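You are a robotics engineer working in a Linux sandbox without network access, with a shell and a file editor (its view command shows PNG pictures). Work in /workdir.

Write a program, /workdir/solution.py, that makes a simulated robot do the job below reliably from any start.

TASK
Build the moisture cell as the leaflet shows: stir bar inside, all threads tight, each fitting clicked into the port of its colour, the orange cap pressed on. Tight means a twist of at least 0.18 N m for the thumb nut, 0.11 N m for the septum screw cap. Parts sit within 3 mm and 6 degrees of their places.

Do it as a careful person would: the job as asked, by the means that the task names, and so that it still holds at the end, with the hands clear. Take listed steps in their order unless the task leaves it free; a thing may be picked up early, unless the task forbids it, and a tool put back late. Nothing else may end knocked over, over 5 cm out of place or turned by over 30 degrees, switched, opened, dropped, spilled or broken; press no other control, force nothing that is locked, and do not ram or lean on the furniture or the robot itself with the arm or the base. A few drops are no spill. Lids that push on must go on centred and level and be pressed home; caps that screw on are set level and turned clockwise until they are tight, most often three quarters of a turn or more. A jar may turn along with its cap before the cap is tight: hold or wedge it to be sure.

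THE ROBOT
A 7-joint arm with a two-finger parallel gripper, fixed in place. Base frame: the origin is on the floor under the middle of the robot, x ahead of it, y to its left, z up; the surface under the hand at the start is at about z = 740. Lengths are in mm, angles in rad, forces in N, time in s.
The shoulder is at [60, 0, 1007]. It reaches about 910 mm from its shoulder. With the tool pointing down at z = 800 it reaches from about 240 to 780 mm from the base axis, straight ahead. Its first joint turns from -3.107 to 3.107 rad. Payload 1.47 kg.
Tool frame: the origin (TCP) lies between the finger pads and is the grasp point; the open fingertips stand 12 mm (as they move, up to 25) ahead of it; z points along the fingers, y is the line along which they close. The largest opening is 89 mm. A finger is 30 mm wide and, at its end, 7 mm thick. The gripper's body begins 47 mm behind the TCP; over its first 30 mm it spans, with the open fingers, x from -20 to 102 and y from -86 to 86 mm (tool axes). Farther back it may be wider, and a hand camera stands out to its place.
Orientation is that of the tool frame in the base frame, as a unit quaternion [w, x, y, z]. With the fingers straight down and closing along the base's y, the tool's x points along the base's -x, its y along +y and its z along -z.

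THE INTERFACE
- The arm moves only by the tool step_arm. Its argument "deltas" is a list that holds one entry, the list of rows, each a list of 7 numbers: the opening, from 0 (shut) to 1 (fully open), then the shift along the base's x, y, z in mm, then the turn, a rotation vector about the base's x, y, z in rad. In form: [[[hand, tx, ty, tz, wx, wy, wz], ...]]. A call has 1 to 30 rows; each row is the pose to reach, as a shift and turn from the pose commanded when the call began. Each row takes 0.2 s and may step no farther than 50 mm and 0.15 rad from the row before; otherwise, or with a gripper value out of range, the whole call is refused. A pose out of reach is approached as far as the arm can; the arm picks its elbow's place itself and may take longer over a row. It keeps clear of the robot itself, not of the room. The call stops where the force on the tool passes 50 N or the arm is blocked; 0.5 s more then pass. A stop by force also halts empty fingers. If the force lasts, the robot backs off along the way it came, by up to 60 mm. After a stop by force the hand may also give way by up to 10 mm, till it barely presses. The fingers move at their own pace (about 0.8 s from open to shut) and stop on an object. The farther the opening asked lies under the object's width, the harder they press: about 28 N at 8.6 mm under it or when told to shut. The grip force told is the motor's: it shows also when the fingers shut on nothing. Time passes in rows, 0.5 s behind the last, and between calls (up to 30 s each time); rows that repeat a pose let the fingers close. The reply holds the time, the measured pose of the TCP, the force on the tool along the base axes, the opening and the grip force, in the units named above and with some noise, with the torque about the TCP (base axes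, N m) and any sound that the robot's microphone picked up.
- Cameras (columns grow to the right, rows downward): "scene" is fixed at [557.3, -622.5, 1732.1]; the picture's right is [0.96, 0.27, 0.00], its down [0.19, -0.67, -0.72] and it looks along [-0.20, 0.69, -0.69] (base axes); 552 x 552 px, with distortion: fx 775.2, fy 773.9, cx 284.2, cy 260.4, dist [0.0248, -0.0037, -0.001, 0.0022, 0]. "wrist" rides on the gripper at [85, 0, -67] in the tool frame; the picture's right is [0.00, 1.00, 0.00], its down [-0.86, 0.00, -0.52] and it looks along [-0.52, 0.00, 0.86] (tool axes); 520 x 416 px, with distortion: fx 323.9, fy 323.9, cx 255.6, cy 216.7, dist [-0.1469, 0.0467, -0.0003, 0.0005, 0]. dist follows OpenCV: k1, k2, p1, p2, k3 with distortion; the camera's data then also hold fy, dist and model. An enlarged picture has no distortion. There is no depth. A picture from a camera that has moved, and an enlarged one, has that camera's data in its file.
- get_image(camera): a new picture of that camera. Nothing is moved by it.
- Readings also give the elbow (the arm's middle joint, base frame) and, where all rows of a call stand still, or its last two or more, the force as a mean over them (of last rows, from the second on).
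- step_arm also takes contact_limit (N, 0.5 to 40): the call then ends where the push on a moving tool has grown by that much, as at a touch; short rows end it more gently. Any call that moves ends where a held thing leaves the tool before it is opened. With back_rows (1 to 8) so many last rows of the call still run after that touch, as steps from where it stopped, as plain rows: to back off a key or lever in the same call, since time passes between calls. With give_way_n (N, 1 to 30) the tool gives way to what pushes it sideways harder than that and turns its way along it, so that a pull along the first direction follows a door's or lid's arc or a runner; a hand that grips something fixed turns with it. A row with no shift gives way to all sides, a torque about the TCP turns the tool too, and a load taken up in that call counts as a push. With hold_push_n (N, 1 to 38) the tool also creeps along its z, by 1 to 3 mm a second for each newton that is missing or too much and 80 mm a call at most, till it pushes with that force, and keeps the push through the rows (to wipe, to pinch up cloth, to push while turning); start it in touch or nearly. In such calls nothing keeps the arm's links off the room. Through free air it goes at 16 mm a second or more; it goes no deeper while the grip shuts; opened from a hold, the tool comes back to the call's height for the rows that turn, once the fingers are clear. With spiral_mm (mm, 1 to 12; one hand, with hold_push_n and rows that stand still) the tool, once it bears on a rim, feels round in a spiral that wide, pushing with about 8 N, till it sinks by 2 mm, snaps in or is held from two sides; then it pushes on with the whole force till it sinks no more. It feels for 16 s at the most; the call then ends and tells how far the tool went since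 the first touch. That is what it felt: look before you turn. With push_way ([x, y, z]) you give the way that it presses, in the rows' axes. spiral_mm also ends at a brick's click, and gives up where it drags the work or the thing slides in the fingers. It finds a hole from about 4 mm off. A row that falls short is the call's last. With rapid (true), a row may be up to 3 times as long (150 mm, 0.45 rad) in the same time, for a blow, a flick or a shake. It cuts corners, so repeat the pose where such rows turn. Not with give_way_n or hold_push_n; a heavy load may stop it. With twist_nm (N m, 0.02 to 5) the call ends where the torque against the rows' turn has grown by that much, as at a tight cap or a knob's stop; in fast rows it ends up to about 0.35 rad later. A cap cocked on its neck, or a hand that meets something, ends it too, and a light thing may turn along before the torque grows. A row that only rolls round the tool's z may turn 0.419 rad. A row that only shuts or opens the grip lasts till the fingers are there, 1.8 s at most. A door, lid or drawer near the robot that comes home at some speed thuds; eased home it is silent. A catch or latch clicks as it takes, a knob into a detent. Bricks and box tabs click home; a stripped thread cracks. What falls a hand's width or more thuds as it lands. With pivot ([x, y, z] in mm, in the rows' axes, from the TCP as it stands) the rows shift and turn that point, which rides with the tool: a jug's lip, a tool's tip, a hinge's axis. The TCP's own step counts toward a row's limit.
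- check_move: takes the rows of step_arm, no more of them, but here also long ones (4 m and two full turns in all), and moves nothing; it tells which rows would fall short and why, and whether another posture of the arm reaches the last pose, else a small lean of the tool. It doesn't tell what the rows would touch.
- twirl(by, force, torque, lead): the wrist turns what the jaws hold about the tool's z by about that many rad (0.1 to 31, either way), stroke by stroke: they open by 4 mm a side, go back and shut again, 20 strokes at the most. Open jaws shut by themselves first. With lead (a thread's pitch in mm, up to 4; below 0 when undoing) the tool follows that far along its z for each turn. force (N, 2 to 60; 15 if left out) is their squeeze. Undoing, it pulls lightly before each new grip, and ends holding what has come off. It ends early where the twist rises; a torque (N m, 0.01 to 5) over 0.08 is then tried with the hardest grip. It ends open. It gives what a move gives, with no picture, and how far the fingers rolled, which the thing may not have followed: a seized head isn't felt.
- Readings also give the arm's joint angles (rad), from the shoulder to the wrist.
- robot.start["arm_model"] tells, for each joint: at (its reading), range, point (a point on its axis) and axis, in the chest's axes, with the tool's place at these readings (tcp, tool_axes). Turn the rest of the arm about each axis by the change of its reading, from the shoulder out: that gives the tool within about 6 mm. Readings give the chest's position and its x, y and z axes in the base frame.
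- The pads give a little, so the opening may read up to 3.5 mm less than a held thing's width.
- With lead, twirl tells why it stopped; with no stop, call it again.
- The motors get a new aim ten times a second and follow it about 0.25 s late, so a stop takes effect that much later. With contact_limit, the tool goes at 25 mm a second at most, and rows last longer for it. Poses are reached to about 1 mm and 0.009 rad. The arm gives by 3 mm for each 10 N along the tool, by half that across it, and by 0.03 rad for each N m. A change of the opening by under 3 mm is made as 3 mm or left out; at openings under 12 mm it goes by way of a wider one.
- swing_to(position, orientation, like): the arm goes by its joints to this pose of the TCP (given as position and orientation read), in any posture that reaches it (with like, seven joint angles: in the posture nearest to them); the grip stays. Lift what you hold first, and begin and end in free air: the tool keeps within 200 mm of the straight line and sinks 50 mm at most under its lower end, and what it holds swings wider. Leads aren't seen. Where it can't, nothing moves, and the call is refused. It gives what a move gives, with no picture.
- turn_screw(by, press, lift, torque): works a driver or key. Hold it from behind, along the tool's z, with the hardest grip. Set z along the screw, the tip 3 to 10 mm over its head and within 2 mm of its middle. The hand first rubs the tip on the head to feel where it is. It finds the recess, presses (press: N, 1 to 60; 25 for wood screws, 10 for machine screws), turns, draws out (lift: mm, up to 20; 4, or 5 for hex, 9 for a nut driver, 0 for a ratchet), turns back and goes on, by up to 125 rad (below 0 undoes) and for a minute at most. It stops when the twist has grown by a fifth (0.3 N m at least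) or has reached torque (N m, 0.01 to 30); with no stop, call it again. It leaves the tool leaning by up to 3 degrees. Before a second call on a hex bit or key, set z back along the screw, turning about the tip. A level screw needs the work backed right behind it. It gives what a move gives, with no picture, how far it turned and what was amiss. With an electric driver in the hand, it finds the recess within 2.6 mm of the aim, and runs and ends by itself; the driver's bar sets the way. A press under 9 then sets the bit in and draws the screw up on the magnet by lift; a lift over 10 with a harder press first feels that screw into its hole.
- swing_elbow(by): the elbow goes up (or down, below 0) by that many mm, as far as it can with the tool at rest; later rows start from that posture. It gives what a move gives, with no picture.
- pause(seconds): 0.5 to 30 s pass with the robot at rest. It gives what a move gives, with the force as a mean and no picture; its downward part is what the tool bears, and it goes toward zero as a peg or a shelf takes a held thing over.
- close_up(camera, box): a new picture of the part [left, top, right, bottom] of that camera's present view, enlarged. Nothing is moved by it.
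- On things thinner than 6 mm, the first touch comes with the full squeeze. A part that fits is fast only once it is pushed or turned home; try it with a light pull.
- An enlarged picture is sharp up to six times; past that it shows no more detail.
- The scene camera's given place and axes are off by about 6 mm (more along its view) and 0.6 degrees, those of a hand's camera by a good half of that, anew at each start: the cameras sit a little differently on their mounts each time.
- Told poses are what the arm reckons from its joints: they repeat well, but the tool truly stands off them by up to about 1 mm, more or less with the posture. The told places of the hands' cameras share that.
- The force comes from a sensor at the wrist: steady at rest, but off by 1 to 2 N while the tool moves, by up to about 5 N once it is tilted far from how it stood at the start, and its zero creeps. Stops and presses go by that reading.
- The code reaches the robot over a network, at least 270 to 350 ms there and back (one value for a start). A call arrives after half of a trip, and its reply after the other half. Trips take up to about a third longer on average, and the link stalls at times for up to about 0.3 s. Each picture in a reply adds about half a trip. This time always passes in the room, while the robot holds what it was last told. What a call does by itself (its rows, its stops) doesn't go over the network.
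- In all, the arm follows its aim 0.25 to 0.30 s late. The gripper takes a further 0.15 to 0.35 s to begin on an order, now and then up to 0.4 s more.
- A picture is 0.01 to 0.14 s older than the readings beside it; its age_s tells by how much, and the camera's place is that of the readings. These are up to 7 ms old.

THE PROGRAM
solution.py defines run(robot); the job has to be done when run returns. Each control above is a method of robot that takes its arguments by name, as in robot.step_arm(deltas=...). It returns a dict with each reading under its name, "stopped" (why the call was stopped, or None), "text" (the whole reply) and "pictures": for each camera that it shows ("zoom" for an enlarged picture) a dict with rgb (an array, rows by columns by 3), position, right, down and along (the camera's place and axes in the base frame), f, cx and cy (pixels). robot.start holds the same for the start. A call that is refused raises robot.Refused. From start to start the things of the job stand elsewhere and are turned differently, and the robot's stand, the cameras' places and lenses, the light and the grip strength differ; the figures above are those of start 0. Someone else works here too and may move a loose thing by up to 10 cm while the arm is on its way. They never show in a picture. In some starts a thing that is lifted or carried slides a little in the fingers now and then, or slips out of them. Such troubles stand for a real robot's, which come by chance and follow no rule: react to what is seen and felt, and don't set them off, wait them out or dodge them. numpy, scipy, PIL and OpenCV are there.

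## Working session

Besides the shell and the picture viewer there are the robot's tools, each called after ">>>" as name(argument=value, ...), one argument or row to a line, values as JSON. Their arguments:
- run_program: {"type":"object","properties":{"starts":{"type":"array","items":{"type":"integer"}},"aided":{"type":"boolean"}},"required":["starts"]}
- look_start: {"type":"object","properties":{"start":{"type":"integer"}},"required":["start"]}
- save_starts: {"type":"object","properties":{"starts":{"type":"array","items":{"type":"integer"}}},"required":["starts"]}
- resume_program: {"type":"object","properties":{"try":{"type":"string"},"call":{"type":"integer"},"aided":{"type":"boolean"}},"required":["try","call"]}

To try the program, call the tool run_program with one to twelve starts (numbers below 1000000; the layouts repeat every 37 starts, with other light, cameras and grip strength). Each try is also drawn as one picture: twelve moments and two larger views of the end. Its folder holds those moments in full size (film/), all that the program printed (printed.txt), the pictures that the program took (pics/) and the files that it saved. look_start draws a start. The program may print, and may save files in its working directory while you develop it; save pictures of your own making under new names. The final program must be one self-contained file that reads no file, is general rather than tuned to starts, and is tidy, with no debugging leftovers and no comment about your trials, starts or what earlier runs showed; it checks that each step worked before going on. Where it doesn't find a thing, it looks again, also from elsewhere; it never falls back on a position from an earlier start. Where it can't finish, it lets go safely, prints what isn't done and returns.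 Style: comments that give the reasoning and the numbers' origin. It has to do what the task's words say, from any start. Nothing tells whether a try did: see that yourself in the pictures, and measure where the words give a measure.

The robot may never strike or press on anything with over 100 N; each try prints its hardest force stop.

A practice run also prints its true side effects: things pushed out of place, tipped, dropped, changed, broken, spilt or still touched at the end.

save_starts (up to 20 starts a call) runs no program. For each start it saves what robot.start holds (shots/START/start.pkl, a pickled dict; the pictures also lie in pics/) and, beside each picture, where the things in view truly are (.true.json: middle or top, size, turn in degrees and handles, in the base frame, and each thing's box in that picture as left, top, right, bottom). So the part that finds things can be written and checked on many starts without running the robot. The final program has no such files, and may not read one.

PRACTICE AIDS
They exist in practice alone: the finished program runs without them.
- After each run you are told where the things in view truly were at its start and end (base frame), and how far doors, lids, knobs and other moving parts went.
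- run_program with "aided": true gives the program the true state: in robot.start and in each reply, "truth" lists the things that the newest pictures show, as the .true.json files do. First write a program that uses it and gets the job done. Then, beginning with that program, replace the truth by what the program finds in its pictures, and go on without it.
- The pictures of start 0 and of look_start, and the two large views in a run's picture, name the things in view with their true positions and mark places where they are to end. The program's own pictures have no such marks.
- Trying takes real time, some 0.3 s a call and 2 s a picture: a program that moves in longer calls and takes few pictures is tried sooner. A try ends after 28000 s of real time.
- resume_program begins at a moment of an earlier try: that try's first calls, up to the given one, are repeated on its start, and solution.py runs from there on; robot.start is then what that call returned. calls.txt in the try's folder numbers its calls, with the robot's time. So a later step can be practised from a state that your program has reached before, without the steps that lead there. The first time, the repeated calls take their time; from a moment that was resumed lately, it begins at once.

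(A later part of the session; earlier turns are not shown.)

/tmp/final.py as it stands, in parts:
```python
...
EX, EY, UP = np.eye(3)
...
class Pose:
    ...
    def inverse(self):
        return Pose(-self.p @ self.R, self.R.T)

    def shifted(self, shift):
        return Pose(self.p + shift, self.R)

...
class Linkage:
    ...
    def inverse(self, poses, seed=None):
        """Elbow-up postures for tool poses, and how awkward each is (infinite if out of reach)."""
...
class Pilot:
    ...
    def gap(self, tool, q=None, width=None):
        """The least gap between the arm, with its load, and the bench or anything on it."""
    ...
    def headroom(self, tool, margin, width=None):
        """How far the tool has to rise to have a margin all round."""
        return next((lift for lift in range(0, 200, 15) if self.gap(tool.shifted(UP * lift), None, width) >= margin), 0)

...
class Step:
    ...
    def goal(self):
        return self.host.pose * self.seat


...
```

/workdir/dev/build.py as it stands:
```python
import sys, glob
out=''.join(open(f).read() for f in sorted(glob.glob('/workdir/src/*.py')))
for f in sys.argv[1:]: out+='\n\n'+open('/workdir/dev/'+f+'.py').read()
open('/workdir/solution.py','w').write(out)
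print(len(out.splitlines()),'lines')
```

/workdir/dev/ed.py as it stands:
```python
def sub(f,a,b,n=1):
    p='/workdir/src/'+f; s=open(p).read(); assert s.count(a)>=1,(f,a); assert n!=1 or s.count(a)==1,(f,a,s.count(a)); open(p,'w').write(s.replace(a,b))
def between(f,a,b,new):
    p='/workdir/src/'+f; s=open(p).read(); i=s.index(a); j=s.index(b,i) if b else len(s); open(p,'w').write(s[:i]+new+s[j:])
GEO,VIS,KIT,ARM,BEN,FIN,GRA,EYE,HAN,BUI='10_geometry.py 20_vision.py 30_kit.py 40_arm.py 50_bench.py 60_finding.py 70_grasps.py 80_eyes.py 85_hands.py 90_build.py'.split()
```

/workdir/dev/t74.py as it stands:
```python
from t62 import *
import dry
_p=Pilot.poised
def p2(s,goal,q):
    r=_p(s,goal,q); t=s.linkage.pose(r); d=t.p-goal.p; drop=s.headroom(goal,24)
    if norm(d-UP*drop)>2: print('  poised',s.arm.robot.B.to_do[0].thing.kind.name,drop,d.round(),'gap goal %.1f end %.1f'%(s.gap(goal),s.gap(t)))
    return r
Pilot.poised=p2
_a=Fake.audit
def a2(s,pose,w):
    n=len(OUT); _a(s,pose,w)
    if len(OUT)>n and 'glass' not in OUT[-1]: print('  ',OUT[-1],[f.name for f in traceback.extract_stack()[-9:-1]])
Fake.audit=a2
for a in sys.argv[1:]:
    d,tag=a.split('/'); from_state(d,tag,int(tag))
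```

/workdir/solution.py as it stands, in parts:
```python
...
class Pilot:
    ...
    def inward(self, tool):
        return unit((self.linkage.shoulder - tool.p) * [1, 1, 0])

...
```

```bash
cd /workdir; cat src/70_grasps.py
```

```text
# ---------------------------------------------------------------- choosing a grasp

SPINS = np.arange(24) * math.pi / 12
RISES = (1.2, 4.2, 5.4)  # heights for the fingertips: over the bench, over a stand's foot, over the base's bolts
RING_WALL = 40.7  # a flat pad bridges 3 mm of the ring's inside, so the jaws' middle lies on this radius


def leans(pose):
    """Whether a part lies or slants, rather than standing on one of its ends."""
    return abs(pose.axis[2]) < 0.94


def spun(kind, pose):
    """Poses that can't be told from this one; a leaning part's have their y level, for the jaws to close along."""
    if kind.period:
        return [pose]
    if not leans(pose):
        return [pose * upright((0, 0, 0), spin) for spin in SPINS]
    level = unit(np.cross(UP, pose.axis))
    poses = [Pose(pose.p, np.column_stack([np.cross(y, pose.axis), y, pose.axis])) for y in (level, -level)]
    return poses + [p * Pose(2 * kind.middle, turn(EY * math.pi)) for p in poses if kind in (BAR, SIEVE)]


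class Hold:
    """A way to take a part: the tool's pose in the part's frame, and the width between the pads."""

    def __init__(self, tool, width, cost):
        self.tool, self.width, self.cost = tool, width, cost

    @property
    def coaxial(self):
        return self.tool.axis[2] < -0.999 and norm(self.tool.p[:2]) < 0.5


def pinches(kind, grip, start, end, depth=0.0):
    """Holds across a part's axis that suit the poses at both ends of a move, the best first.

    Each is given by the tool's tilt against that axis and by the place of the fingertips' middle.
    At the end these may reach farther down than usual by `depth`."""
    width, low, high = grip
    stretch = np.outer(np.arange(low + 0.5, high), UP)
    tips = np.array([(side, 0, h) for side in range(-15, 16) for h in np.arange(low - 12, high + 12)], float)
    holds = []
    for tilt in np.arange(-16, 16) * math.pi / 16:
        R = tool_down((0, 0, 0), 0, tilt).R
        fits, cost = np.ones(len(tips), bool), 0.0
        for pose, steepest, extra in ((start, 1.2, 0), (end, 1.6, depth)):
            up = pose.axis[2] if leans(pose) and kind is not LID else np.sign(pose.axis[2])
            down = np.array([math.copysign(math.sqrt(1 - up ** 2), tilt), 0, -up])
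            # The lower corner of the fingertips stays 1.2 mm off the bench, or off what the part goes into.
            floor, lean = -low if up == 1 else kind.extent(down), angle_between(R[:, 2], down)
            fits &= (tips @ down + 14 * abs(R[:, 0] @ down) <= floor + extra - 1.2) & (lean < steepest)
            # With the camera under a level hand, the picture hardly tells how far ahead a port is.
            cost += 0.8 * lean ** 2 + 0.5 * (lean > 0.1) + 1.0 * (R[:, 0] @ down > 0.7)
        across, _, ahead = np.moveaxis((stretch - tips[fits, None]) @ R, -1, 0)
        # The pads' flat is 26 wide and 36 long. A hold is the surer, the longer their line of touch is and the
        # farther it keeps from the fingertips.
        touch = (np.abs(across) < 13) & (ahead < 0) & (ahead > -36)
        length = np.maximum(touch.sum(1), 0.1)
        cost = (cost + 14 / length + 0.07 * np.abs((across * touch).sum(1) / length) + 0.01 * (ahead < -25).sum(1)
                + 0.25 * np.maximum(5 + (ahead * touch).sum(1) / length, 0))
        taken = set()
        for tip, price in sorted(zip(tips[fits][length >= 4], cost[length >= 4]), key=lambda pair: pair[1]):
            cell = round(tip[0] / 5), (tip[2] - low) // 5
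            if cell not in taken:
                taken.add(cell)
                holds.append(Hold(Pose(tip - R[:, 2] * tips_ahead(width), R), width, price))
    if kind is RING:
        holds = [Hold(hold.tool.shifted(EY * y), width, hold.cost) for hold in holds for y in (RING_WALL, -RING_WALL)
                 if abs(hold.tool(UP * tips_ahead(width))[0]) < 9]
    if kind is GLASS:  # it is large enough to meet the gripper's body
        points = hand_points(width + 4, True)[0]
        holds = [hold for hold in holds if kind.solids[0].distance(hold.tool(points)).min() > 1]
    if kind is LID:
        holds = [Hold(upright((0, 0, 0), spin) * hold.tool, width, hold.cost) for hold in holds for spin in SPINS]
    return sorted(holds, key=lambda hold: hold.cost)


def end_holds(kind):
    """Holds on the two ends of a part that lies where the fingers don't fit beside it.

    The jaws may close askew, as long as the line between the two touches stays in the pads' friction cone."""
    points, holds = husk(kind), []
    for askew in (0, 0.2, -0.2, 0.35, -0.35):
        frame = turn(EX * askew)
        along = points @ frame[:, 2]
        first, last = (points[np.abs(along - end) < 0.3].mean(0) * [0, 1, 1] for end in (along.min(), along.max()))
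        width, middle = np.ptp(along), (first + last) / 2
        if width > FULL_OPEN - 10 or angle_between(last - first, frame[:, 2]) > 0.3:
            continue
        for way, lean, side, rise in itertools.product((1, -1), (0, 0.25, -0.25), (0, 5, -5, 10, -10), RISES):
            R = frame @ np.column_stack([way * EY, way * UP, EX]) @ turn(EY * lean)
            tip = middle + frame @ [kind.radius - rise - 14 * abs(math.sin(lean)), side, 0]
            depth = (tip - middle) @ R[:, 2]
            if depth > 2.5:
                cost = 2 + 0.08 * abs(side) + 8 / depth + 2 * abs(askew)
                holds.append(Hold(Pose(tip - R[:, 2] * tips_ahead(width), R), width, cost))
    return holds


class Approach:
    """The hand at one end of a move: the part's pose as it is spun for that, the posture and the opening."""

    def __init__(self, pose=None, posture=None, opening=0.0, cost=math.inf):
        self.pose, self.posture, self.opening, self.cost = pose, posture, opening, cost


Move = collections.namedtuple('Move', 'hold taking placing')  # a hold, and its approaches at both ends


class Site:
    """One end of a move: a part's pose, the things that the hand may come near there, and the gaps
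    beside each pad that are tried, the widest first."""

    def __init__(self, pilot, kind, pose, skip, spares):
        self.pilot, self.pose, self.poses, self.skip, self.spares = pilot, pose, spun(kind, pose), skip, spares
        self.reached = {}
        self.tight = False  # whether the hand makes do with smaller margins

    def postures(self, hold):
        """Postures and their awkwardness for each spin; holds with one tilt differ too little to matter."""
        key = hold.tool.R.round(2).tobytes(), round(hold.tool.p[1] / 30)
        if key not in self.reached:
            self.reached[key] = self.pilot.linkage.inverse([pose * hold.tool for pose in self.poses])
        return self.reached[key]

    def over_bench(self, tools, opening):
        """At which of some tool poses the whole hand stays over the bench."""
        points, need = hand_points(round(opening), self.tight)
        return np.array([np.min(tool(points)[:, 2] - need) for tool in tools]) > self.pilot.bench.level - 0.5

    def tightness(self, tools, opening, margins=True):
        """The price of coming straight down to each tool pose: infinite where the hand would touch."""
        bench, (points, need) = self.pilot.bench, hand_points(round(opening), self.tight)
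        points, need = np.array([tool(points) for tool in tools]), need * margins
        gap = np.where(self.over_bench(tools, opening), 5.0, -1.0)
        for other in self.pilot.blocked:
            gap[[norm(tool.p - other.p) < 7 and np.abs(tool.R - other.R).max() < 0.15 for tool in tools]] = -1
        for lift in (0, 4, 20, 45):
            free = gap > 0
            if free.any():
                found = bench.gaps(points[free] + UP * lift, need, self.skip, 5).min(1)
                # What lies just under the fingertips does no harm, so only a touch counts at the very end.
                gap[free] = np.minimum(gap[free], found if lift else np.where(found > 0, 5, -1))
        return np.where(gap > 0, 0.12 * (5 - gap) ** 2, np.inf)

    def approach(self, hold, budget=12.0):
        """The cheapest approach with a hold; its cost is infinite if none is within the budget."""
        tools, (postures, awkward) = [pose * hold.tool for pose in self.poses], self.postures(hold)
        best = Approach()
        for spare in self.spares:
            opening, costs = min(hold.width + 2 * spare, FULL_OPEN), awkward + 0.2 * (self.spares[0] - spare)
            worth = np.flatnonzero(costs < min(budget, best.cost - 0.1))
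            if len(worth):
                costs[worth] += self.tightness([tools[k] for k in worth], opening)
            for k in sorted(worth[costs[worth] < min(budget, best.cost)], key=costs.__getitem__):
                (posture,), (exact,) = self.pilot.linkage.inverse([tools[k]], postures[k])
                # The fingers need their room when shut on the part, too: a neighbour may stand between them.
                if (exact < awkward[k] + 1.5 and self.pilot.limb_gap(posture) > 0
                        and self.tightness([tools[k]], hold.width, margins=False)[0] < np.inf):
                    best = Approach(self.poses[k], posture, opening, costs[k])
                    break
        return best


def source(pilot, thing, pose=None):
    return Site(pilot, thing.kind, pose or thing.pose, (thing,), (7, 5, 3.5))


def destination(pilot, thing, goal, hosts=()):
    return Site(pilot, thing.kind, goal, (thing, *hosts), (5, 3.2))


def best_move(holds, start, end, budget):
    """The cheapest move between two sites with one of some holds, or None."""
    best = None
    for hold in holds:
        if hold.cost > budget:
            break
        if hold.cost + start.postures(hold)[1].min() + end.postures(hold)[1].min() < budget:
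            placing = end.approach(hold, budget - hold.cost)
            cost = hold.cost + placing.cost
            taking = start.approach(hold, budget - cost) if cost < budget else Approach()
            if taking.pose:
                # Only a clear gain is worth more search.
                best, budget = Move(hold, taking, placing), cost + taking.cost - 0.25
    return best


def holds_for(kind, pose, goal):
    """The holds with which a part may be built in: threads are turned about the tool's axis, and the soft ring
    keeps its shape only between upright pads."""
    holds = pinches(kind, kind.grip, pose, goal)
    if kind in (NUT, SCREW_CAP):
        return [hold for hold in holds if hold.coaxial]
    return [hold for hold in holds if kind is not RING or hold.tool.axis[2] < -0.999]


def free_spots(pilot, finder, thing):
    """Points on the bench in easy reach that have much room round them, the best first."""
    bench, shoulder = pilot.bench, pilot.linkage.shoulder * [1, 1, 0]
    points = np.array([shoulder + heading(a) * r + UP * (bench.level + 10)
                       for r in range(380, 661, 20) for a in np.arange(0, 2 * math.pi, 20 / r)])
    points = points[[finder.inside(point) > thing.kind.radius + 50 for point in points]]
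    room = bench.gaps(points, 0, (thing,), 130)
    merit = room - 0.05 * np.linalg.norm(points - thing.middle, axis=1) - 0.1 * np.abs(
        np.linalg.norm((points - shoulder)[:, :2], axis=1) - 500)
    spots = []
    for k in np.argsort(-merit):
        if room[k] > norm(thing.kind.hull.half[:2]) + 25 and all(norm(points[k] - spot) > 110 for spot in spots):
            spots.append(points[k])
    return spots[:4]


def ways_out(pilot, thing, rest, tight=False, fall=0.0):
    """Holds, each with its approach, by which a part can be lifted and let go `fall` mm over such a rest on the
    bench; the best first."""
    kind, start = thing.kind, source(pilot, thing)
    start.tight = tight
    end = destination(pilot, thing, pilot.bench.resting(kind, rest, (0, 0), 0).shifted(UP * fall))
    grip = GLASS_FOOT if kind is GLASS and thing.pose.axis[2] < -0.7 else kind.grip
    holds = pinches(kind, grip, thing.pose, end.pose, fall + grip[1] * (rest == 'upright'))
    if rest == 'lying' and abs(thing.pose.axis[2]) < 0.5:
        holds += end_holds(kind)
    ways, budget = [], 14.0
    for hold in sorted(holds, key=lambda hold: hold.cost):
        if hold.cost < budget and end.over_bench([pose * hold.tool for pose in end.poses[:4]], hold.width + 6).any():
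            if (taking := start.approach(hold, budget - hold.cost)).pose:
                ways.append((hold, taking))
                budget = min(budget, hold.cost + taking.cost + 1.5)
    return sorted(ways, key=lambda way: way[0].cost + way[1].cost)


def parking_rests(thing):
    """How a part may be put down. One that is upside down has to be laid on its side first."""
    kind, up = thing.kind, thing.pose.axis[2]
    if kind in (RING, LID):
        return ('upright',)
    stands = kind.rests[0] == 'upright' and up > (-0.7 if kind in (GLASS, NUT, SCREW_CAP) else 0.7)
    return ('upright', 'lying') if stands else ('lying',)


def parkings(pilot, finder, thing):
    """Moves that bring a part to the open bench, the best first."""
    for rest, fall, tight in itertools.product(parking_rests(thing), (0, 6, 12), (False, True)):
        # Fingers that turn a squat part over can't set it quite down, so they let it go a little over the bench.
        if fall and abs(angle_between(thing.pose.axis, UP) - TILTS[rest]) < 0.7:
            continue
        ways, found = ways_out(pilot, thing, rest, tight, fall)[:8], False
        for spot in free_spots(pilot, finder, thing) if ways else ():
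            # A lying part is easiest to stand up when its lower end points away from the robot.
            inward = bearing(pilot.linkage.shoulder - spot)
            for yaw in inward + np.array([0, 0.7, -0.7, 1.4, -1.4]) if rest == 'lying' else [thing.pose.yaw]:
                end = destination(pilot, thing, pilot.bench.resting(thing.kind, rest, spot, yaw).shifted(UP * fall))
                for hold, taking in ways:
                    if (placing := end.approach(hold, 2.5)).pose:
                        yield Move(hold, taking, placing)
                        found = True
                        break
        if found:
            return


def slides(pilot, finder, thing):
    """Shifts by which a part can be slid over the bench without meeting anything, into the most room first."""
    bench, points, ranked = pilot.bench, thing.pose(husk(thing.kind)), []
    touching = min(bench.room(points, 0, (thing,)), 0) - 0.7
    # A lying part has to be pushed nearly along its axis, or it would roll away.
    ways = [(bearing(thing.pose.axis) + end + askew, abs(askew)) for end in (0, math.pi)
            for askew in np.linspace(-0.6, 0.6, 13)] if leans(thing.pose) else [(spin, 0) for spin in SPINS]
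    ways += [(bench.base.pose.yaw + spin, 0.7) for spin in SPINS[::6]]
    for (yaw, askew), distance in itertools.product(ways, (30, 50, 70, 100)):
        shift = heading(yaw) * distance
        path = np.array([points + shift * share for share in np.linspace(0, 1, distance // 4)])
        if bench.room(path, 0, (thing,)) > touching and finder.inside(thing.middle + shift) > 40:
            gaps = bench.gaps(path[-1], 0, (thing,), 30)
            ranked.append((0.1 * distance + 10 * askew - gaps.mean() - gaps.min() / 2, shift))
    return [shift for _, shift in sorted(ranked, key=lambda pair: pair[0])]


def pushers(pilot, thing, way):
    """Poses of the shut fingers from which a finger's back meets a part low down when they move along a way."""
    points, across, hand = thing.pose(husk(thing.kind)), np.cross(UP, way), hand_points(0)[0]
    # A finger's back slopes by 0.4 rad. Unless it is rolled upright, it meets a standing part at the top and tips it.
    for roll, lean, facing in itertools.product((0, 0.45) if leans(thing.pose) else (0.45, 0), (0, 0.2, -0.2), (1, -1)):
        R = turn(-across * roll) @ tool_down((0, 0, 0), bearing(way) + facing * math.pi / 2, lean).R
        nose = way + UP * (roll - 0.4)
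        rear = points[points @ nose < np.min(points @ nose) + 2].mean(0)
        for side, rise in itertools.product((0, 5, -5, 9, -9, 12, -12), RISES):
            tip = rear + across * side
            tip[2] = pilot.bench.level + rise + 14 * abs(math.sin(lean)) + 7 * math.sin(roll)
            if (rear - tip) @ R[:, 2] > -1:
                continue
            for back in range(12, 60, 4):
                tool = Pose(tip - way * back - R[:, 2] * tips_ahead(0), R)
                own = thing.pose.local(np.vstack([tool(hand) + UP * lift for lift in (0, 20, 45)]))
                if min(solid.distance(own).min() for solid in thing.kind.solids) > 3:
                    yield tool
                    break


def shoving(pilot, finder, thing):
    """For a part that no grasp can reach: the tool pose of the shut fingers just behind it, its posture, and the
    shift that pushes the part into the open; or None."""
    site, hopeless = source(pilot, thing), set()
    site.tight = True
    for shift in slides(pilot, finder, thing):
        way = round(bearing(shift), 2)
        if way in hopeless:
            continue
        hopeless.add(way)
        for tool in pushers(pilot, thing, unit(shift)):
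            if site.tightness([tool], 0)[0] < np.inf:
                hopeless.discard(way)
                tools = [tool.shifted(shift * share) for share in np.linspace(0, 1, 6)]
                if site.tightness(tools, 0).max() < np.inf:
                    postures, awkward = pilot.linkage.inverse(tools)
                    if awkward.max() < 5 and all(pilot.limb_gap(posture) > 0 for posture in postures):
                        return tool, postures[0], shift
    return None
```

```bash
cd /workdir/dev; cat > _e.py <<'EOF'
from ed import *
between(BEN,"        drop = self.headroom(goal, 24)\n        shifts","    def headroom(",'''        drop = self.headroom(goal, 24)
        if not drop:
            return q
        shifts = [UP * lift + self.inward(goal) * pull for lift in range(drop, 0, -15) for pull in (0, 25, 50)]
        postures, awkward = self.linkage.inverse([goal.shifted(shift) for shift in shifts], q)
        if awkward[0] < np.inf:
            return postures[0]
        options = [(self.gap(goal), q)]
        for k in np.flatnonzero(awkward < np.inf):
            gaps = [self.gap(goal.shifted(part)) for part in np.linspace(shifts[k], 0, 8)]
            if min(gaps) > min(gaps[-1], 10) - 1:
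                options.append((min(gaps[0], 24), postures[k]))
        return max(options, key=lambda option: option[0])[1]

''')
EOF
python _e.py; python t74.py 033_start23/04 | cut -c1-200; rm -rf /tmp/src_036; cp -r ../src /tmp/src_036; python final.py /tmp/solution_036.py; python build.py hook y1; python -m py_compile ../solution.py && echo ok
```

```text
  poised thumb nut 30 [ 0. -0.  0.] gap goal 12.1 end 12.1
   HIT hand/septum screw cap in dosing tip -0.3 ['carry_out', 'insert', 'lower', 'feel_down', 'shift', 'rows', 'call', 'step_arm']
033_start23 ok 60s thunut 2.4+3.5; thunut 2.4+0.0; septum 7.6+0.0; sepcap 0.9+0.0; park drying tube; dryube 3.2+0.0; siedge 2.0+0.0; oracap 0.7+0.0; dostip 2.3+0.0; HIT load/glass cell in dosing tip -
unused [('run', 2556)]
unused local edges {'eye'}
False 2563 lines; long: []
2679 lines
ok
```

>>> run_program(
  starts=[296,297,298,299,300,301,302,303,304,305,306,307],
  aided=true,
)

```text
start 296: the program ran to its end; ended at 1231 s after 458 calls; force stops 0; side effects: none; picture: runs/036_start296/film.png
truly, at the start (base frame, mm): glass cell middle [275.0, 526.0, 776.0], turned 127.0 degrees; cell stir bar middle [179.0, 551.0, 744.0], turned -128.0 degrees; seal ring middle [132.0, 706.0, 746.0], turned -159.0 degrees; cell lid middle [218.0, 284.0, 754.0], turned -63.0 degrees; septum middle [116.0, 377.0, 748.0], turned -105.0 degrees; sieve cartridge middle [505.0, 352.0, 769.0], turned -48.0 degrees; thumb nut middle [340.0, 176.0, 748.0], turned 20.0 degrees; thumb nut middle [244.0, 425.0, 748.0], turned -157.0 degrees; septum screw cap middle [36.0, 594.0, 750.0], turned 139.0 degrees; platinum electrode middle [589.0, 323.0, 798.0], turned -58.0 degrees; dosing tip middle [642.0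, 238.0, 795.0], turned -58.0 degrees; drain tube middle [615.0, 280.0, 795.0], turned -58.0 degrees; port stopper middle [358.0, 251.0, 748.0], turned -73.0 degrees; drying tube middle [493.0, -2.0, 750.0], turned 42.0 degrees; drying tube cap middle [419.0, 204.0, 753.0], turned 132.0 degrees; septum stand middle [129.0, 497.0, 747.0], turned -45.0 degrees
truly, at the end (base frame, mm): glass cell middle [374.0, 373.0, 811.0], turned 103.0 degrees; cell lid middle [373.0, 374.0, 864.0], turned -45.0 degrees; septum middle [373.0, 375.0, 879.0], turned -96.0 degrees; thumb nut middle [433.0, 342.0, 868.0], turned -158.0 degrees; thumb nut middle [342.0, 433.0, 868.0], turned -87.0 degrees; septum screw cap middle [373.0, 374.0, 880.0], turned 73.0 degrees; platinum electrode middle [360.0, 399.0, 862.0], turned -75.0 degrees; dosing tip middle [398.0, 361.0, 859.0], turned 104.0 degrees; drain tube middle [346.0, 370.0, 859.0], turned 13.0 degrees; port stopper middle [369.0, 346.0, 877.0], turned -93.0 degrees; drying tube middle [393.0, 394.0, 885.0], turned -32.0 degrees; drying tube cap middle [393.0, 394.0, 922.0], turned 135.0 degrees; moisture cell leaflet middle [523.0, 618.0, 873.0], turned -49.0 degrees; septum stand middle [129.0, 497.0, 747.0], turned -45.0 degrees; sieve stand middle [384.0, 115.0, 753.0], turned -45.0 degrees; electrode holder stand middle [615.0, 280.0, 772.0], turned -58.0 degrees
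The moisture cell is built.

start 297: the program ran to its end; ended at 1514 s after 602 calls; force stops 0; side effects: none; picture: runs/036_start297/film.png
truly, at the start (base frame, mm): glass cell middle [471.0, 603.0, 776.0], turned 167.0 degrees; cell stir bar middle [455.0, 495.0, 744.0], turned 11.0 degrees; seal ring middle [320.0, 621.0, 746.0], turned -80.0 degrees; cell lid middle [280.0, 267.0, 754.0], turned -109.0 degrees; septum middle [433.0, 328.0, 748.0], turned -79.0 degrees; sieve cartridge middle [572.0, -91.0, 769.0], turned 142.0 degrees; thumb nut middle [534.0, 255.0, 748.0], turned 134.0 degrees; thumb nut middle [225.0, 576.0, 748.0], turned 164.0 degrees; septum screw cap middle [530.0, 381.0, 750.0], turned 108.0 degrees; platinum electrode middle [448.0, -32.0, 798.0], turned -83.0 degrees; dosing tip middle [459.0, -132.0, 795.0], turned -83.0 degrees; drain tube middle [453.0, -82.0, 795.0], turned -83.0 degrees; port stopper middle [464.0, 103.0, 749.0], turned 53.0 degrees; drying tube middle [245.0, -173.0, 750.0], turned -127.0 degrees; drying tube cap middle [545.0, -24.0, 753.0], turned 21.0 degrees; septum stand middle [343.0, 460.0, 747.0], turned -90.0 degrees
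truly, at the end (base frame, mm): glass cell middle [429.0, 200.0, 811.0], turned -93.0 degrees; cell lid middle [428.0, 201.0, 864.0], turned -90.0 degrees; septum middle [429.0, 201.0, 879.0], turned -110.0 degrees; thumb nut middle [448.0, 264.0, 868.0], turned 7.0 degrees; thumb nut middle [448.0, 136.0, 868.0], turned -83.0 degrees; septum screw cap middle [428.0, 201.0, 880.0], turned -140.0 degrees; platinum electrode middle [437.0, 227.0, 862.0], turned -36.0 degrees; dosing tip middle [437.0, 174.0, 859.0], turned 61.0 degrees; drain tube middle [406.0, 217.0, 859.0], turned 170.0 degrees; port stopper middle [406.0, 184.0, 877.0], turned 142.0 degrees; drying tube middle [456.0, 201.0, 885.0], turned -46.0 degrees; drying tube cap middle [456.0, 201.0, 922.0], turned -76.0 degrees; septum stand middle [343.0, 460.0, 747.0], turned -90.0 degrees; sieve stand middle [253.0, 10.0, 753.0], turned -90.0 degrees; moisture cell leaflet middle [727.0, 235.0, 873.0], turned -99.0 degrees; electrode holder stand middle [453.0, -82.0, 772.0], turned -83.0 degrees
Trying again: the fingers can not get at the port stopper.
Trying again: the hand stopped on its way up (stopped in row 1: the held thing left the tool; the commanded pose is now the measured one).
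Trying again: the arm stopped on its way (the held thing left the tool; the commanded pose is now the measured one).
The moisture cell is built.

start 298: the program ran to its end; ended at 1271 s after 467 calls; force stops 0; side effects: none; picture: runs/036_start298/film.png
truly, at the start (base frame, mm): glass cell middle [227.0, 564.0, 776.0], turned 73.0 degrees; cell stir bar middle [132.0, 373.0, 744.0], turned -100.0 degrees; seal ring middle [187.0, 745.0, 746.0], turned -147.0 degrees; cell lid middle [270.0, 247.0, 754.0], turned -118.0 degrees; septum middle [185.0, 438.0, 748.0], turned -62.0 degrees; sieve cartridge middle [479.0, 342.0, 769.0], turned 176.0 degrees; thumb nut middle [103.0, 343.0, 748.0], turned -139.0 degrees; thumb nut middle [64.0, 648.0, 748.0], turned -77.0 degrees; septum screw cap middle [-11.0, 471.0, 750.0], turned -2.0 degrees; platinum electrode middle [599.0, 256.0, 798.0], turned -26.0 degrees; dosing tip middle [689.0, 212.0, 795.0], turned -26.0 degrees; drain tube middle [644.0, 234.0, 795.0], turned -26.0 degrees; port stopper middle [539.0, 333.0, 748.0], turned -7.0 degrees; drying tube middle [428.0, 218.0, 750.0], turned 31.0 degrees; drying tube cap middle [614.0, 94.0, 753.0], turned -107.0 degrees; sieve stand middle [384.0, 115.0, 753.0], turned -45.0 degrees
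truly, at the end (base frame, mm): glass cell middle [373.0, 373.0, 811.0], turned 56.0 degrees; cell lid middle [374.0, 373.0, 864.0], turned -45.0 degrees; thumb nut middle [433.0, 342.0, 868.0], turned 139.0 degrees; thumb nut middle [342.0, 433.0, 868.0], turned 120.0 degrees; septum screw cap middle [374.0, 373.0, 880.0], turned -22.0 degrees; platinum electrode middle [361.0, 398.0, 862.0], turned -151.0 degrees; dosing tip middle [399.0, 360.0, 859.0], turned 13.0 degrees; drain tube middle [346.0, 368.0, 859.0], turned -75.0 degrees; port stopper middle [370.0, 345.0, 878.0], turned -94.0 degrees; drying tube middle [394.0, 393.0, 885.0], turned -44.0 degrees; drying tube cap middle [394.0, 393.0, 922.0], turned -39.0 degrees; moisture cell leaflet middle [475.0, 610.0, 873.0], turned -43.0 degrees; sieve stand middle [384.0, 115.0, 753.0], turned -45.0 degrees; septum stand middle [129.0, 497.0, 747.0], turned -45.0 degrees; stopper stand middle [517.0, 171.0, 754.0], turned -49.0 degrees; electrode holder stand middle [644.0, 234.0, 772.0], turned -26.0 degrees
The moisture cell is built.

start 299: the program ran to its end; ended at 1158 s after 434 calls; force stops 0; side effects: none; picture: runs/036_start299/film.png
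truly, at the start (base frame, mm): glass cell middle [367.0, 584.0, 776.0], turned 74.0 degrees; cell stir bar middle [117.0, 608.0, 744.0], turned -8.0 degrees; seal ring middle [295.0, 695.0, 746.0], turned -58.0 degrees; cell lid middle [348.0, 309.0, 754.0], turned -37.0 degrees; septum middle [136.0, 535.0, 748.0], turned 105.0 degrees; sieve cartridge middle [607.0, 84.0, 769.0], turned -128.0 degrees; thumb nut middle [230.0, 418.0, 748.0], turned 23.0 degrees; thumb nut middle [180.0, 780.0, 748.0], turned -96.0 degrees; septum screw cap middle [108.0, 460.0, 750.0], turned -111.0 degrees; platinum electrode middle [644.0, 334.0, 798.0], turned -55.0 degrees; dosing tip middle [701.0, 251.0, 795.0], turned -55.0 degrees; drain tube middle [673.0, 293.0, 795.0], turned -55.0 degrees; port stopper middle [445.0, 198.0, 748.0], turned 146.0 degrees; drying tube middle [506.0, 247.0, 750.0], turned 16.0 degrees; drying tube cap middle [743.0, 131.0, 753.0], turned 14.0 degrees; sieve stand middle [490.0, 151.0, 753.0], turned -45.0 degrees
truly, at the end (base frame, mm): glass cell middle [479.0, 410.0, 811.0], turned 100.0 degrees; cell stir bar middle [476.0, 413.0, 783.0], turned -149.0 degrees; seal ring middle [478.0, 409.0, 844.0], turned -105.0 degrees; cell lid middle [480.0, 409.0, 864.0], turned -45.0 degrees; septum middle [480.0, 409.0, 879.0], turned -161.0 degrees; thumb nut middle [539.0, 378.0, 868.0], turned -174.0 degrees; thumb nut middle [448.0, 468.0, 868.0], turned -146.0 degrees; septum screw cap middle [480.0, 409.0, 880.0], turned -25.0 degrees; platinum electrode middle [468.0, 434.0, 862.0], turned -126.0 degrees; dosing tip middle [505.0, 396.0, 859.0], turned -79.0 degrees; drain tube middle [453.0, 405.0, 859.0], turned -34.0 degrees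; port stopper middle [476.0, 381.0, 877.0], turned -85.0 degrees; drying tube middle [500.0, 429.0, 885.0], turned 121.0 degrees; drying tube cap middle [500.0, 429.0, 922.0], turned -117.0 degrees; electrode holder stand middle [672.0, 292.0, 772.0], turned -55.0 degrees; sieve stand middle [490.0, 151.0, 753.0], turned -45.0 degrees
The moisture cell is built.

start 300: the program ran to its end; ended at 1149 s after 453 calls; force stops 0; side effects: none; picture: runs/036_start300/film.png
truly, at the start (base frame, mm): glass cell middle [390.0, 544.0, 776.0], turned 160.0 degrees; cell stir bar middle [373.0, 423.0, 744.0], turned 40.0 degrees; cell lid middle [384.0, 209.0, 754.0], turned 111.0 degrees; septum middle [172.0, 413.0, 748.0], turned -64.0 degrees; sieve cartridge middle [698.0, -23.0, 769.0], turned -7.0 degrees; thumb nut middle [209.0, 354.0, 748.0], turned -41.0 degrees; thumb nut middle [-1.0, 482.0, 748.0], turned -49.0 degrees; septum screw cap middle [269.0, 368.0, 750.0], turned -61.0 degrees; platinum electrode middle [673.0, 202.0, 798.0], turned -27.0 degrees; dosing tip middle [762.0, 156.0, 795.0], turned -27.0 degrees; drain tube middle [718.0, 179.0, 795.0], turned -27.0 degrees; port stopper middle [715.0, 40.0, 748.0], turned -118.0 degrees; drying tube middle [658.0, 300.0, 750.0], turned 173.0 degrees; drying tube cap middle [573.0, 0.0, 753.0], turned 46.0 degrees; sieve stand middle [490.0, 80.0, 753.0], turned -45.0 degrees; stopper stand middle [621.0, 98.0, 754.0], turned -45.0 degrees
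truly, at the end (base frame, mm): glass cell middle [480.0, 339.0, 811.0], turned 47.0 degrees; cell lid middle [479.0, 338.0, 864.0], turned -45.0 degrees; thumb nut middle [539.0, 307.0, 868.0], turned -70.0 degrees; thumb nut middle [448.0, 397.0, 868.0], turned -119.0 degrees; septum screw cap middle [479.0, 338.0, 880.0], turned -95.0 degrees; platinum electrode middle [467.0, 363.0, 862.0], turned 61.0 degrees; dosing tip middle [504.0, 325.0, 859.0], turned 94.0 degrees; drain tube middle [452.0, 333.0, 859.0], turned 40.0 degrees; port stopper middle [476.0, 310.0, 878.0], turned -76.0 degrees; drying tube middle [499.0, 358.0, 885.0], turned 135.0 degrees; drying tube cap middle [499.0, 358.0, 922.0], turned 71.0 degrees; moisture cell leaflet middle [632.0, 571.0, 873.0], turned -48.0 degrees; septum stand middle [235.0, 462.0, 747.0], turned -45.0 degrees; sieve stand middle [490.0, 80.0, 753.0], turned -45.0 degrees; stopper stand middle [621.0, 98.0, 754.0], turned -45.0 degrees; electrode holder stand middle [717.0, 179.0, 772.0], turned -27.0 degrees
Trying again: the arm stopped on its way (the held thing left the tool; the commanded pose is now the measured one).
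The moisture cell is built.

start 301: the program ran to its end; ended at 1170 s after 450 calls; force stops 0; side effects: none; picture: runs/036_start301/film.png
truly, at the start (base frame, mm): glass cell middle [526.0, 477.0, 776.0], turned 135.0 degrees; cell stir bar middle [400.0, 569.0, 744.0], turned 21.0 degrees; seal ring middle [159.0, 643.0, 746.0], turned -149.0 degrees; cell lid middle [364.0, 254.0, 754.0], turned -52.0 degrees; septum middle [264.0, 322.0, 748.0], turned 161.0 degrees; sieve cartridge middle [517.0, 242.0, 748.0], turned -42.0 degrees; thumb nut middle [363.0, 450.0, 748.0], turned -126.0 degrees; thumb nut middle [287.0, 674.0, 748.0], turned -103.0 degrees; septum screw cap middle [89.0, 576.0, 750.0], turned 104.0 degrees; platinum electrode middle [647.0, 205.0, 798.0], turned -53.0 degrees; dosing tip middle [706.0, 125.0, 795.0], turned -53.0 degrees; drain tube middle [677.0, 165.0, 795.0], turned -53.0 degrees; port stopper middle [731.0, 225.0, 748.0], turned 165.0 degrees; drying tube middle [602.0, -43.0, 750.0], turned 44.0 degrees; drying tube cap middle [576.0, 26.0, 753.0], turned -88.0 degrees; septum stand middle [235.0, 462.0, 747.0], turned -45.0 degrees
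truly, at the end (base frame, mm): glass cell middle [480.0, 339.0, 811.0], turned 131.0 degrees; cell lid middle [480.0, 339.0, 864.0], turned -45.0 degrees; septum middle [480.0, 339.0, 879.0], turned 152.0 degrees; thumb nut middle [539.0, 307.0, 868.0], turned -176.0 degrees; thumb nut middle [448.0, 397.0, 868.0], turned 138.0 degrees; septum screw cap middle [480.0, 339.0, 880.0], turned 33.0 degrees; platinum electrode middle [467.0, 364.0, 862.0], turned -76.0 degrees; dosing tip middle [505.0, 326.0, 859.0], turned 114.0 degrees; drain tube middle [452.0, 334.0, 859.0], turned 17.0 degrees; port stopper middle [475.0, 311.0, 878.0], turned -75.0 degrees; drying tube middle [499.0, 359.0, 885.0], turned 140.0 degrees; drying tube cap middle [499.0, 359.0, 922.0], turned -66.0 degrees; sieve stand middle [490.0, 80.0, 753.0], turned -45.0 degrees; septum stand middle [235.0, 462.0, 747.0], turned -45.0 degrees; moisture cell leaflet middle [681.0, 554.0, 873.0], turned -47.0 degrees; electrode holder stand middle [676.0, 165.0, 772.0], turned -53.0 degrees
The moisture cell is built.

start 302: the program ran to its end; ended at 1194 s after 463 calls; force stops 0; side effects: none; picture: runs/036_start302/film.png
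truly, at the start (base frame, mm): glass cell middle [380.0, 608.0, 776.0], turned 32.0 degrees; cell stir bar middle [166.0, 687.0, 744.0], turned -110.0 degrees; seal ring middle [62.0, 629.0, 746.0], turned 151.0 degrees; cell lid middle [308.0, 383.0, 754.0], turned -64.0 degrees; septum middle [234.0, 783.0, 748.0], turned 146.0 degrees; sieve cartridge middle [587.0, 106.0, 769.0], turned -149.0 degrees; thumb nut middle [323.0, 721.0, 748.0], turned -18.0 degrees; thumb nut middle [248.0, 717.0, 748.0], turned -163.0 degrees; septum screw cap middle [311.0, 537.0, 750.0], turned 103.0 degrees; platinum electrode middle [609.0, 297.0, 798.0], turned -41.0 degrees; dosing tip middle [684.0, 231.0, 795.0], turned -41.0 degrees; drain tube middle [647.0, 264.0, 795.0], turned -41.0 degrees; port stopper middle [658.0, 372.0, 748.0], turned 108.0 degrees; drying tube middle [379.0, 281.0, 750.0], turned 44.0 degrees; drying tube cap middle [425.0, 280.0, 753.0], turned 9.0 degrees; sieve stand middle [455.0, 186.0, 753.0], turned -45.0 degrees
truly, at the end (base frame, mm): glass cell middle [444.0, 444.0, 811.0], turned -164.0 degrees; cell stir bar middle [458.0, 448.0, 783.0], turned 46.0 degrees; seal ring middle [444.0, 445.0, 844.0], turned 104.0 degrees; cell lid middle [445.0, 445.0, 864.0], turned -45.0 degrees; septum middle [445.0, 445.0, 879.0], turned -143.0 degrees; thumb nut middle [503.0, 413.0, 868.0], turned -9.0 degrees; thumb nut middle [413.0, 503.0, 868.0], turned -161.0 degrees; septum screw cap middle [445.0, 445.0, 880.0], turned 112.0 degrees; platinum electrode middle [432.0, 470.0, 862.0], turned -81.0 degrees; dosing tip middle [469.0, 432.0, 859.0], turned 111.0 degrees; drain tube middle [417.0, 440.0, 859.0], turned 20.0 degrees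; port stopper middle [440.0, 417.0, 878.0], turned -75.0 degrees; drying tube middle [464.0, 464.0, 885.0], turned -30.0 degrees; drying tube cap middle [464.0, 464.0, 922.0], turned 39.0 degrees; moisture cell leaflet middle [653.0, 596.0, 873.0], turned -40.0 degrees; septum stand middle [200.0, 568.0, 747.0], turned -45.0 degrees
The moisture cell is built.

start 303: the program ran to its end; ended at 1231 s after 463 calls; force stops 0; side effects: none; picture: runs/036_start303/film.png
truly, at the start (base frame, mm): glass cell middle [421.0, 471.0, 776.0], turned 151.0 degrees; cell stir bar middle [242.0, 313.0, 744.0], turned 57.0 degrees; seal ring middle [163.0, 581.0, 746.0], turned 139.0 degrees; cell lid middle [331.0, 275.0, 754.0], turned 51.0 degrees; septum middle [338.0, 672.0, 748.0], turned 155.0 degrees; sieve cartridge middle [759.0, 18.0, 769.0], turned 132.0 degrees; thumb nut middle [200.0, 362.0, 748.0], turned -136.0 degrees; thumb nut middle [351.0, 619.0, 748.0], turned 121.0 degrees; septum screw cap middle [458.0, 229.0, 750.0], turned 110.0 degrees; platinum electrode middle [694.0, 172.0, 798.0], turned -45.0 degrees; dosing tip middle [764.0, 101.0, 795.0], turned -45.0 degrees; drain tube middle [729.0, 137.0, 795.0], turned -45.0 degrees; port stopper middle [583.0, 125.0, 748.0], turned -66.0 degrees; drying tube middle [830.0, 177.0, 750.0], turned 104.0 degrees; drying tube cap middle [477.0, 138.0, 753.0], turned 131.0 degrees; sieve stand middle [525.0, 45.0, 753.0], turned -45.0 degrees
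truly, at the end (base frame, mm): glass cell middle [515.0, 303.0, 811.0], turned 134.0 degrees; cell stir bar middle [521.0, 307.0, 783.0], turned -144.0 degrees; seal ring middle [515.0, 303.0, 844.0], turned -88.0 degrees; cell lid middle [515.0, 303.0, 864.0], turned -45.0 degrees; septum middle [515.0, 303.0, 879.0], turned -31.0 degrees; thumb nut middle [574.0, 272.0, 868.0], turned 165.0 degrees; thumb nut middle [484.0, 362.0, 868.0], turned -130.0 degrees; septum screw cap middle [515.0, 303.0, 880.0], turned -101.0 degrees; platinum electrode middle [502.0, 328.0, 862.0], turned -16.0 degrees; dosing tip middle [540.0, 290.0, 859.0], turned 72.0 degrees; drain tube middle [487.0, 299.0, 859.0], turned -154.0 degrees; port stopper middle [510.0, 275.0, 878.0], turned -105.0 degrees; drying tube middle [535.0, 323.0, 885.0], turned 119.0 degrees; drying tube cap middle [535.0, 323.0, 922.0], turned 150.0 degrees; moisture cell leaflet middle [685.0, 486.0, 873.0], turned -45.0 degrees; septum stand middle [271.0, 426.0, 747.0], turned -45.0 degrees
The moisture cell is built.

start 304: the program ran to its end; ended at 1262 s after 481 calls; force stops 0; side effects: none; picture: runs/036_start304/film.png
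truly, at the start (base frame, mm): glass cell middle [381.0, 589.0, 776.0], turned 103.0 degrees; cell stir bar middle [158.0, 586.0, 744.0], turned -151.0 degrees; seal ring middle [276.0, 721.0, 746.0], turned -21.0 degrees; cell lid middle [337.0, 264.0, 754.0], turned -13.0 degrees; septum middle [129.0, 559.0, 748.0], turned 125.0 degrees; sieve cartridge middle [256.0, 368.0, 769.0], turned 57.0 degrees; thumb nut middle [139.0, 453.0, 748.0], turned 29.0 degrees; thumb nut middle [109.0, 661.0, 748.0], turned -141.0 degrees; septum screw cap middle [287.0, 440.0, 750.0], turned -147.0 degrees; platinum electrode middle [654.0, 201.0, 798.0], turned -54.0 degrees; dosing tip middle [713.0, 121.0, 795.0], turned -54.0 degrees; drain tube middle [683.0, 161.0, 795.0], turned -54.0 degrees; port stopper middle [628.0, 348.0, 748.0], turned -64.0 degrees; drying tube middle [753.0, 263.0, 750.0], turned -22.0 degrees; drying tube cap middle [557.0, 467.0, 753.0], turned 87.0 degrees; sieve stand middle [455.0, 115.0, 753.0], turned -45.0 degrees
truly, at the end (base frame, mm): cell lid middle [445.0, 374.0, 864.0], turned -45.0 degrees; septum middle [445.0, 374.0, 879.0], turned -66.0 degrees; thumb nut middle [503.0, 342.0, 868.0], turned 74.0 degrees; thumb nut middle [413.0, 433.0, 868.0], turned 109.0 degrees; septum screw cap middle [445.0, 374.0, 880.0], turned 62.0 degrees; platinum electrode middle [432.0, 399.0, 862.0], turned -22.0 degrees; dosing tip middle [470.0, 361.0, 859.0], turned -168.0 degrees; drain tube middle [417.0, 369.0, 859.0], turned 62.0 degrees; port stopper middle [441.0, 346.0, 877.0], turned -70.0 degrees; drying tube middle [465.0, 394.0, 885.0], turned -124.0 degrees; drying tube cap middle [465.0, 394.0, 922.0], turned -91.0 degrees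; sieve stand middle [455.0, 115.0, 753.0], turned -45.0 degrees; septum stand middle [200.0, 497.0, 747.0], turned -45.0 degrees; moisture cell leaflet middle [673.0, 590.0, 873.0], turned -51.0 degrees; stopper stand middle [585.0, 133.0, 754.0], turned -45.0 degrees; electrode holder stand middle [682.0, 160.0, 772.0], turned -54.0 degrees
Trying again: the arm stopped on its way (the held thing left the tool; the commanded pose is now the measured one).
The moisture cell is built.

start 305: the program ran to its end; ended at 1347 s after 499 calls; force stops 0; side effects: none; picture: runs/036_start305/film.png
truly, at the start (base frame, mm): glass cell middle [370.0, 560.0, 776.0], turned 98.0 degrees; cell stir bar middle [152.0, 573.0, 744.0], turned 20.0 degrees; seal ring middle [226.0, 691.0, 746.0], turned 17.0 degrees; cell lid middle [348.0, 353.0, 754.0], turned -57.0 degrees; septum middle [237.0, 329.0, 748.0], turned -90.0 degrees; sieve cartridge middle [459.0, 254.0, 769.0], turned -134.0 degrees; thumb nut middle [70.0, 586.0, 748.0], turned -171.0 degrees; thumb nut middle [149.0, 505.0, 748.0], turned 96.0 degrees; septum screw cap middle [213.0, 406.0, 750.0], turned 21.0 degrees; platinum electrode middle [670.0, 331.0, 798.0], turned -63.0 degrees; dosing tip middle [716.0, 242.0, 795.0], turned -63.0 degrees; drain tube middle [693.0, 286.0, 795.0], turned -63.0 degrees; port stopper middle [366.0, 212.0, 748.0], turned -151.0 degrees; drying tube middle [605.0, 329.0, 750.0], turned -3.0 degrees; drying tube cap middle [565.0, 76.0, 753.0], turned -149.0 degrees; septum stand middle [235.0, 532.0, 747.0], turned -45.0 degrees
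truly, at the end (base frame, mm): glass cell middle [480.0, 409.0, 811.0], turned 44.0 degrees; seal ring middle [481.0, 409.0, 844.0], turned 30.0 degrees; cell lid middle [480.0, 409.0, 864.0], turned -45.0 degrees; septum middle [480.0, 409.0, 879.0], turned -125.0 degrees; thumb nut middle [539.0, 378.0, 868.0], turned 134.0 degrees; thumb nut middle [448.0, 468.0, 868.0], turned 63.0 degrees; septum screw cap middle [480.0, 409.0, 880.0], turned -4.0 degrees; platinum electrode middle [467.0, 434.0, 862.0], turned -89.0 degrees; dosing tip middle [505.0, 396.0, 859.0], turned 10.0 degrees; drain tube middle [452.0, 405.0, 859.0], turned -102.0 degrees; port stopper middle [476.0, 382.0, 877.0], turned -76.0 degrees; drying tube middle [500.0, 429.0, 885.0], turned 119.0 degrees; drying tube cap middle [500.0, 429.0, 922.0], turned -109.0 degrees; stopper stand middle [595.0, 236.0, 754.0], turned -63.0 degrees; septum stand middle [235.0, 532.0, 747.0], turned -45.0 degrees; sieve stand middle [490.0, 151.0, 753.0], turned -45.0 degrees
Trying again: the fingers met something on their way to the drying tube.
The moisture cell is built.

start 306: the program ran to its end; ended at 1163 s after 437 calls; force stops 0; side effects: none; picture: runs/036_start306/film.png
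truly, at the start (base frame, mm): glass cell middle [400.0, 443.0, 776.0], turned 44.0 degrees; cell stir bar middle [107.0, 481.0, 744.0], turned 88.0 degrees; seal ring middle [337.0, 583.0, 746.0], turned -37.0 degrees; cell lid middle [379.0, 179.0, 754.0], turned -50.0 degrees; septum middle [341.0, 374.0, 748.0], turned 150.0 degrees; sieve cartridge middle [739.0, -95.0, 769.0], turned -118.0 degrees; thumb nut middle [148.0, 353.0, 748.0], turned -100.0 degrees; thumb nut middle [209.0, 317.0, 748.0], turned 111.0 degrees; septum screw cap middle [10.0, 457.0, 750.0], turned -172.0 degrees; platinum electrode middle [686.0, 109.0, 798.0], turned -53.0 degrees; dosing tip middle [747.0, 29.0, 795.0], turned -53.0 degrees; drain tube middle [717.0, 69.0, 795.0], turned -53.0 degrees; port stopper middle [637.0, -71.0, 748.0], turned -16.0 degrees; drying tube middle [656.0, 242.0, 750.0], turned 78.0 degrees; drying tube cap middle [589.0, 190.0, 753.0], turned -122.0 degrees; septum stand middle [235.0, 391.0, 747.0], turned -45.0 degrees
truly, at the end (base frame, mm): glass cell middle [479.0, 267.0, 811.0], turned 29.0 degrees; seal ring middle [478.0, 267.0, 844.0], turned 141.0 degrees; cell lid middle [480.0, 268.0, 864.0], turned -45.0 degrees; septum middle [480.0, 268.0, 879.0], turned -101.0 degrees; thumb nut middle [539.0, 236.0, 868.0], turned 167.0 degrees; thumb nut middle [448.0, 327.0, 868.0], turned 37.0 degrees; septum screw cap middle [480.0, 268.0, 880.0], turned -123.0 degrees; platinum electrode middle [467.0, 293.0, 862.0], turned 109.0 degrees; dosing tip middle [505.0, 255.0, 859.0], turned -144.0 degrees; drain tube middle [452.0, 264.0, 859.0], turned -155.0 degrees; port stopper middle [475.0, 240.0, 877.0], turned -90.0 degrees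; drying tube middle [500.0, 288.0, 885.0], turned -61.0 degrees; drying tube cap middle [500.0, 288.0, 922.0], turned -96.0 degrees; septum stand middle [235.0, 391.0, 747.0], turned -45.0 degrees; sieve stand middle [490.0, 9.0, 753.0], turned -45.0 degrees; moisture cell leaflet middle [673.0, 510.0, 873.0], turned -48.0 degrees
The moisture cell is built.

start 307: the program ran to its end; ended at 1179 s after 446 calls; force stops 0; side effects: none; picture: runs/036_start307/film.png
truly, at the start (base frame, mm): glass cell middle [387.0, 556.0, 776.0], turned -145.0 degrees; cell stir bar middle [282.0, 494.0, 744.0], turned -141.0 degrees; seal ring middle [71.0, 603.0, 746.0], turned -166.0 degrees; cell lid middle [309.0, 301.0, 754.0], turned 145.0 degrees; septum middle [284.0, 446.0, 748.0], turned -150.0 degrees; sieve cartridge middle [415.0, 221.0, 769.0], turned -27.0 degrees; thumb nut middle [185.0, 404.0, 748.0], turned -132.0 degrees; thumb nut middle [232.0, 574.0, 748.0], turned -43.0 degrees; septum screw cap middle [129.0, 379.0, 750.0], turned -100.0 degrees; platinum electrode middle [628.0, 289.0, 798.0], turned -50.0 degrees; dosing tip middle [692.0, 213.0, 795.0], turned -50.0 degrees; drain tube middle [660.0, 251.0, 795.0], turned -50.0 degrees; port stopper middle [462.0, 36.0, 748.0], turned 139.0 degrees; drying tube middle [536.0, 154.0, 750.0], turned 130.0 degrees; drying tube cap middle [384.0, 157.0, 753.0], turned -20.0 degrees; sieve stand middle [455.0, 115.0, 753.0], turned -45.0 degrees
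truly, at the end (base frame, mm): glass cell middle [444.0, 373.0, 811.0], turned -163.0 degrees; cell lid middle [444.0, 374.0, 864.0], turned -45.0 degrees; septum middle [444.0, 374.0, 879.0], turned 176.0 degrees; thumb nut middle [503.0, 342.0, 868.0], turned -124.0 degrees; thumb nut middle [413.0, 433.0, 868.0], turned -85.0 degrees; septum screw cap middle [444.0, 374.0, 880.0], turned 27.0 degrees; platinum electrode middle [431.0, 399.0, 862.0], turned -86.0 degrees; dosing tip middle [469.0, 361.0, 859.0], turned 104.0 degrees; drain tube middle [416.0, 369.0, 859.0], turned 12.0 degrees; port stopper middle [439.0, 346.0, 877.0], turned -78.0 degrees; drying tube middle [464.0, 393.0, 885.0], turned 18.0 degrees; drying tube cap middle [464.0, 393.0, 922.0], turned 176.0 degrees; moisture cell leaflet middle [622.0, 588.0, 873.0], turned -47.0 degrees; electrode holder stand middle [659.0, 251.0, 772.0], turned -50.0 degrees; septum stand middle [200.0, 497.0, 747.0], turned -45.0 degrees; sieve stand middle [455.0, 115.0, 753.0], turned -45.0 degrees
The moisture cell is built.
```

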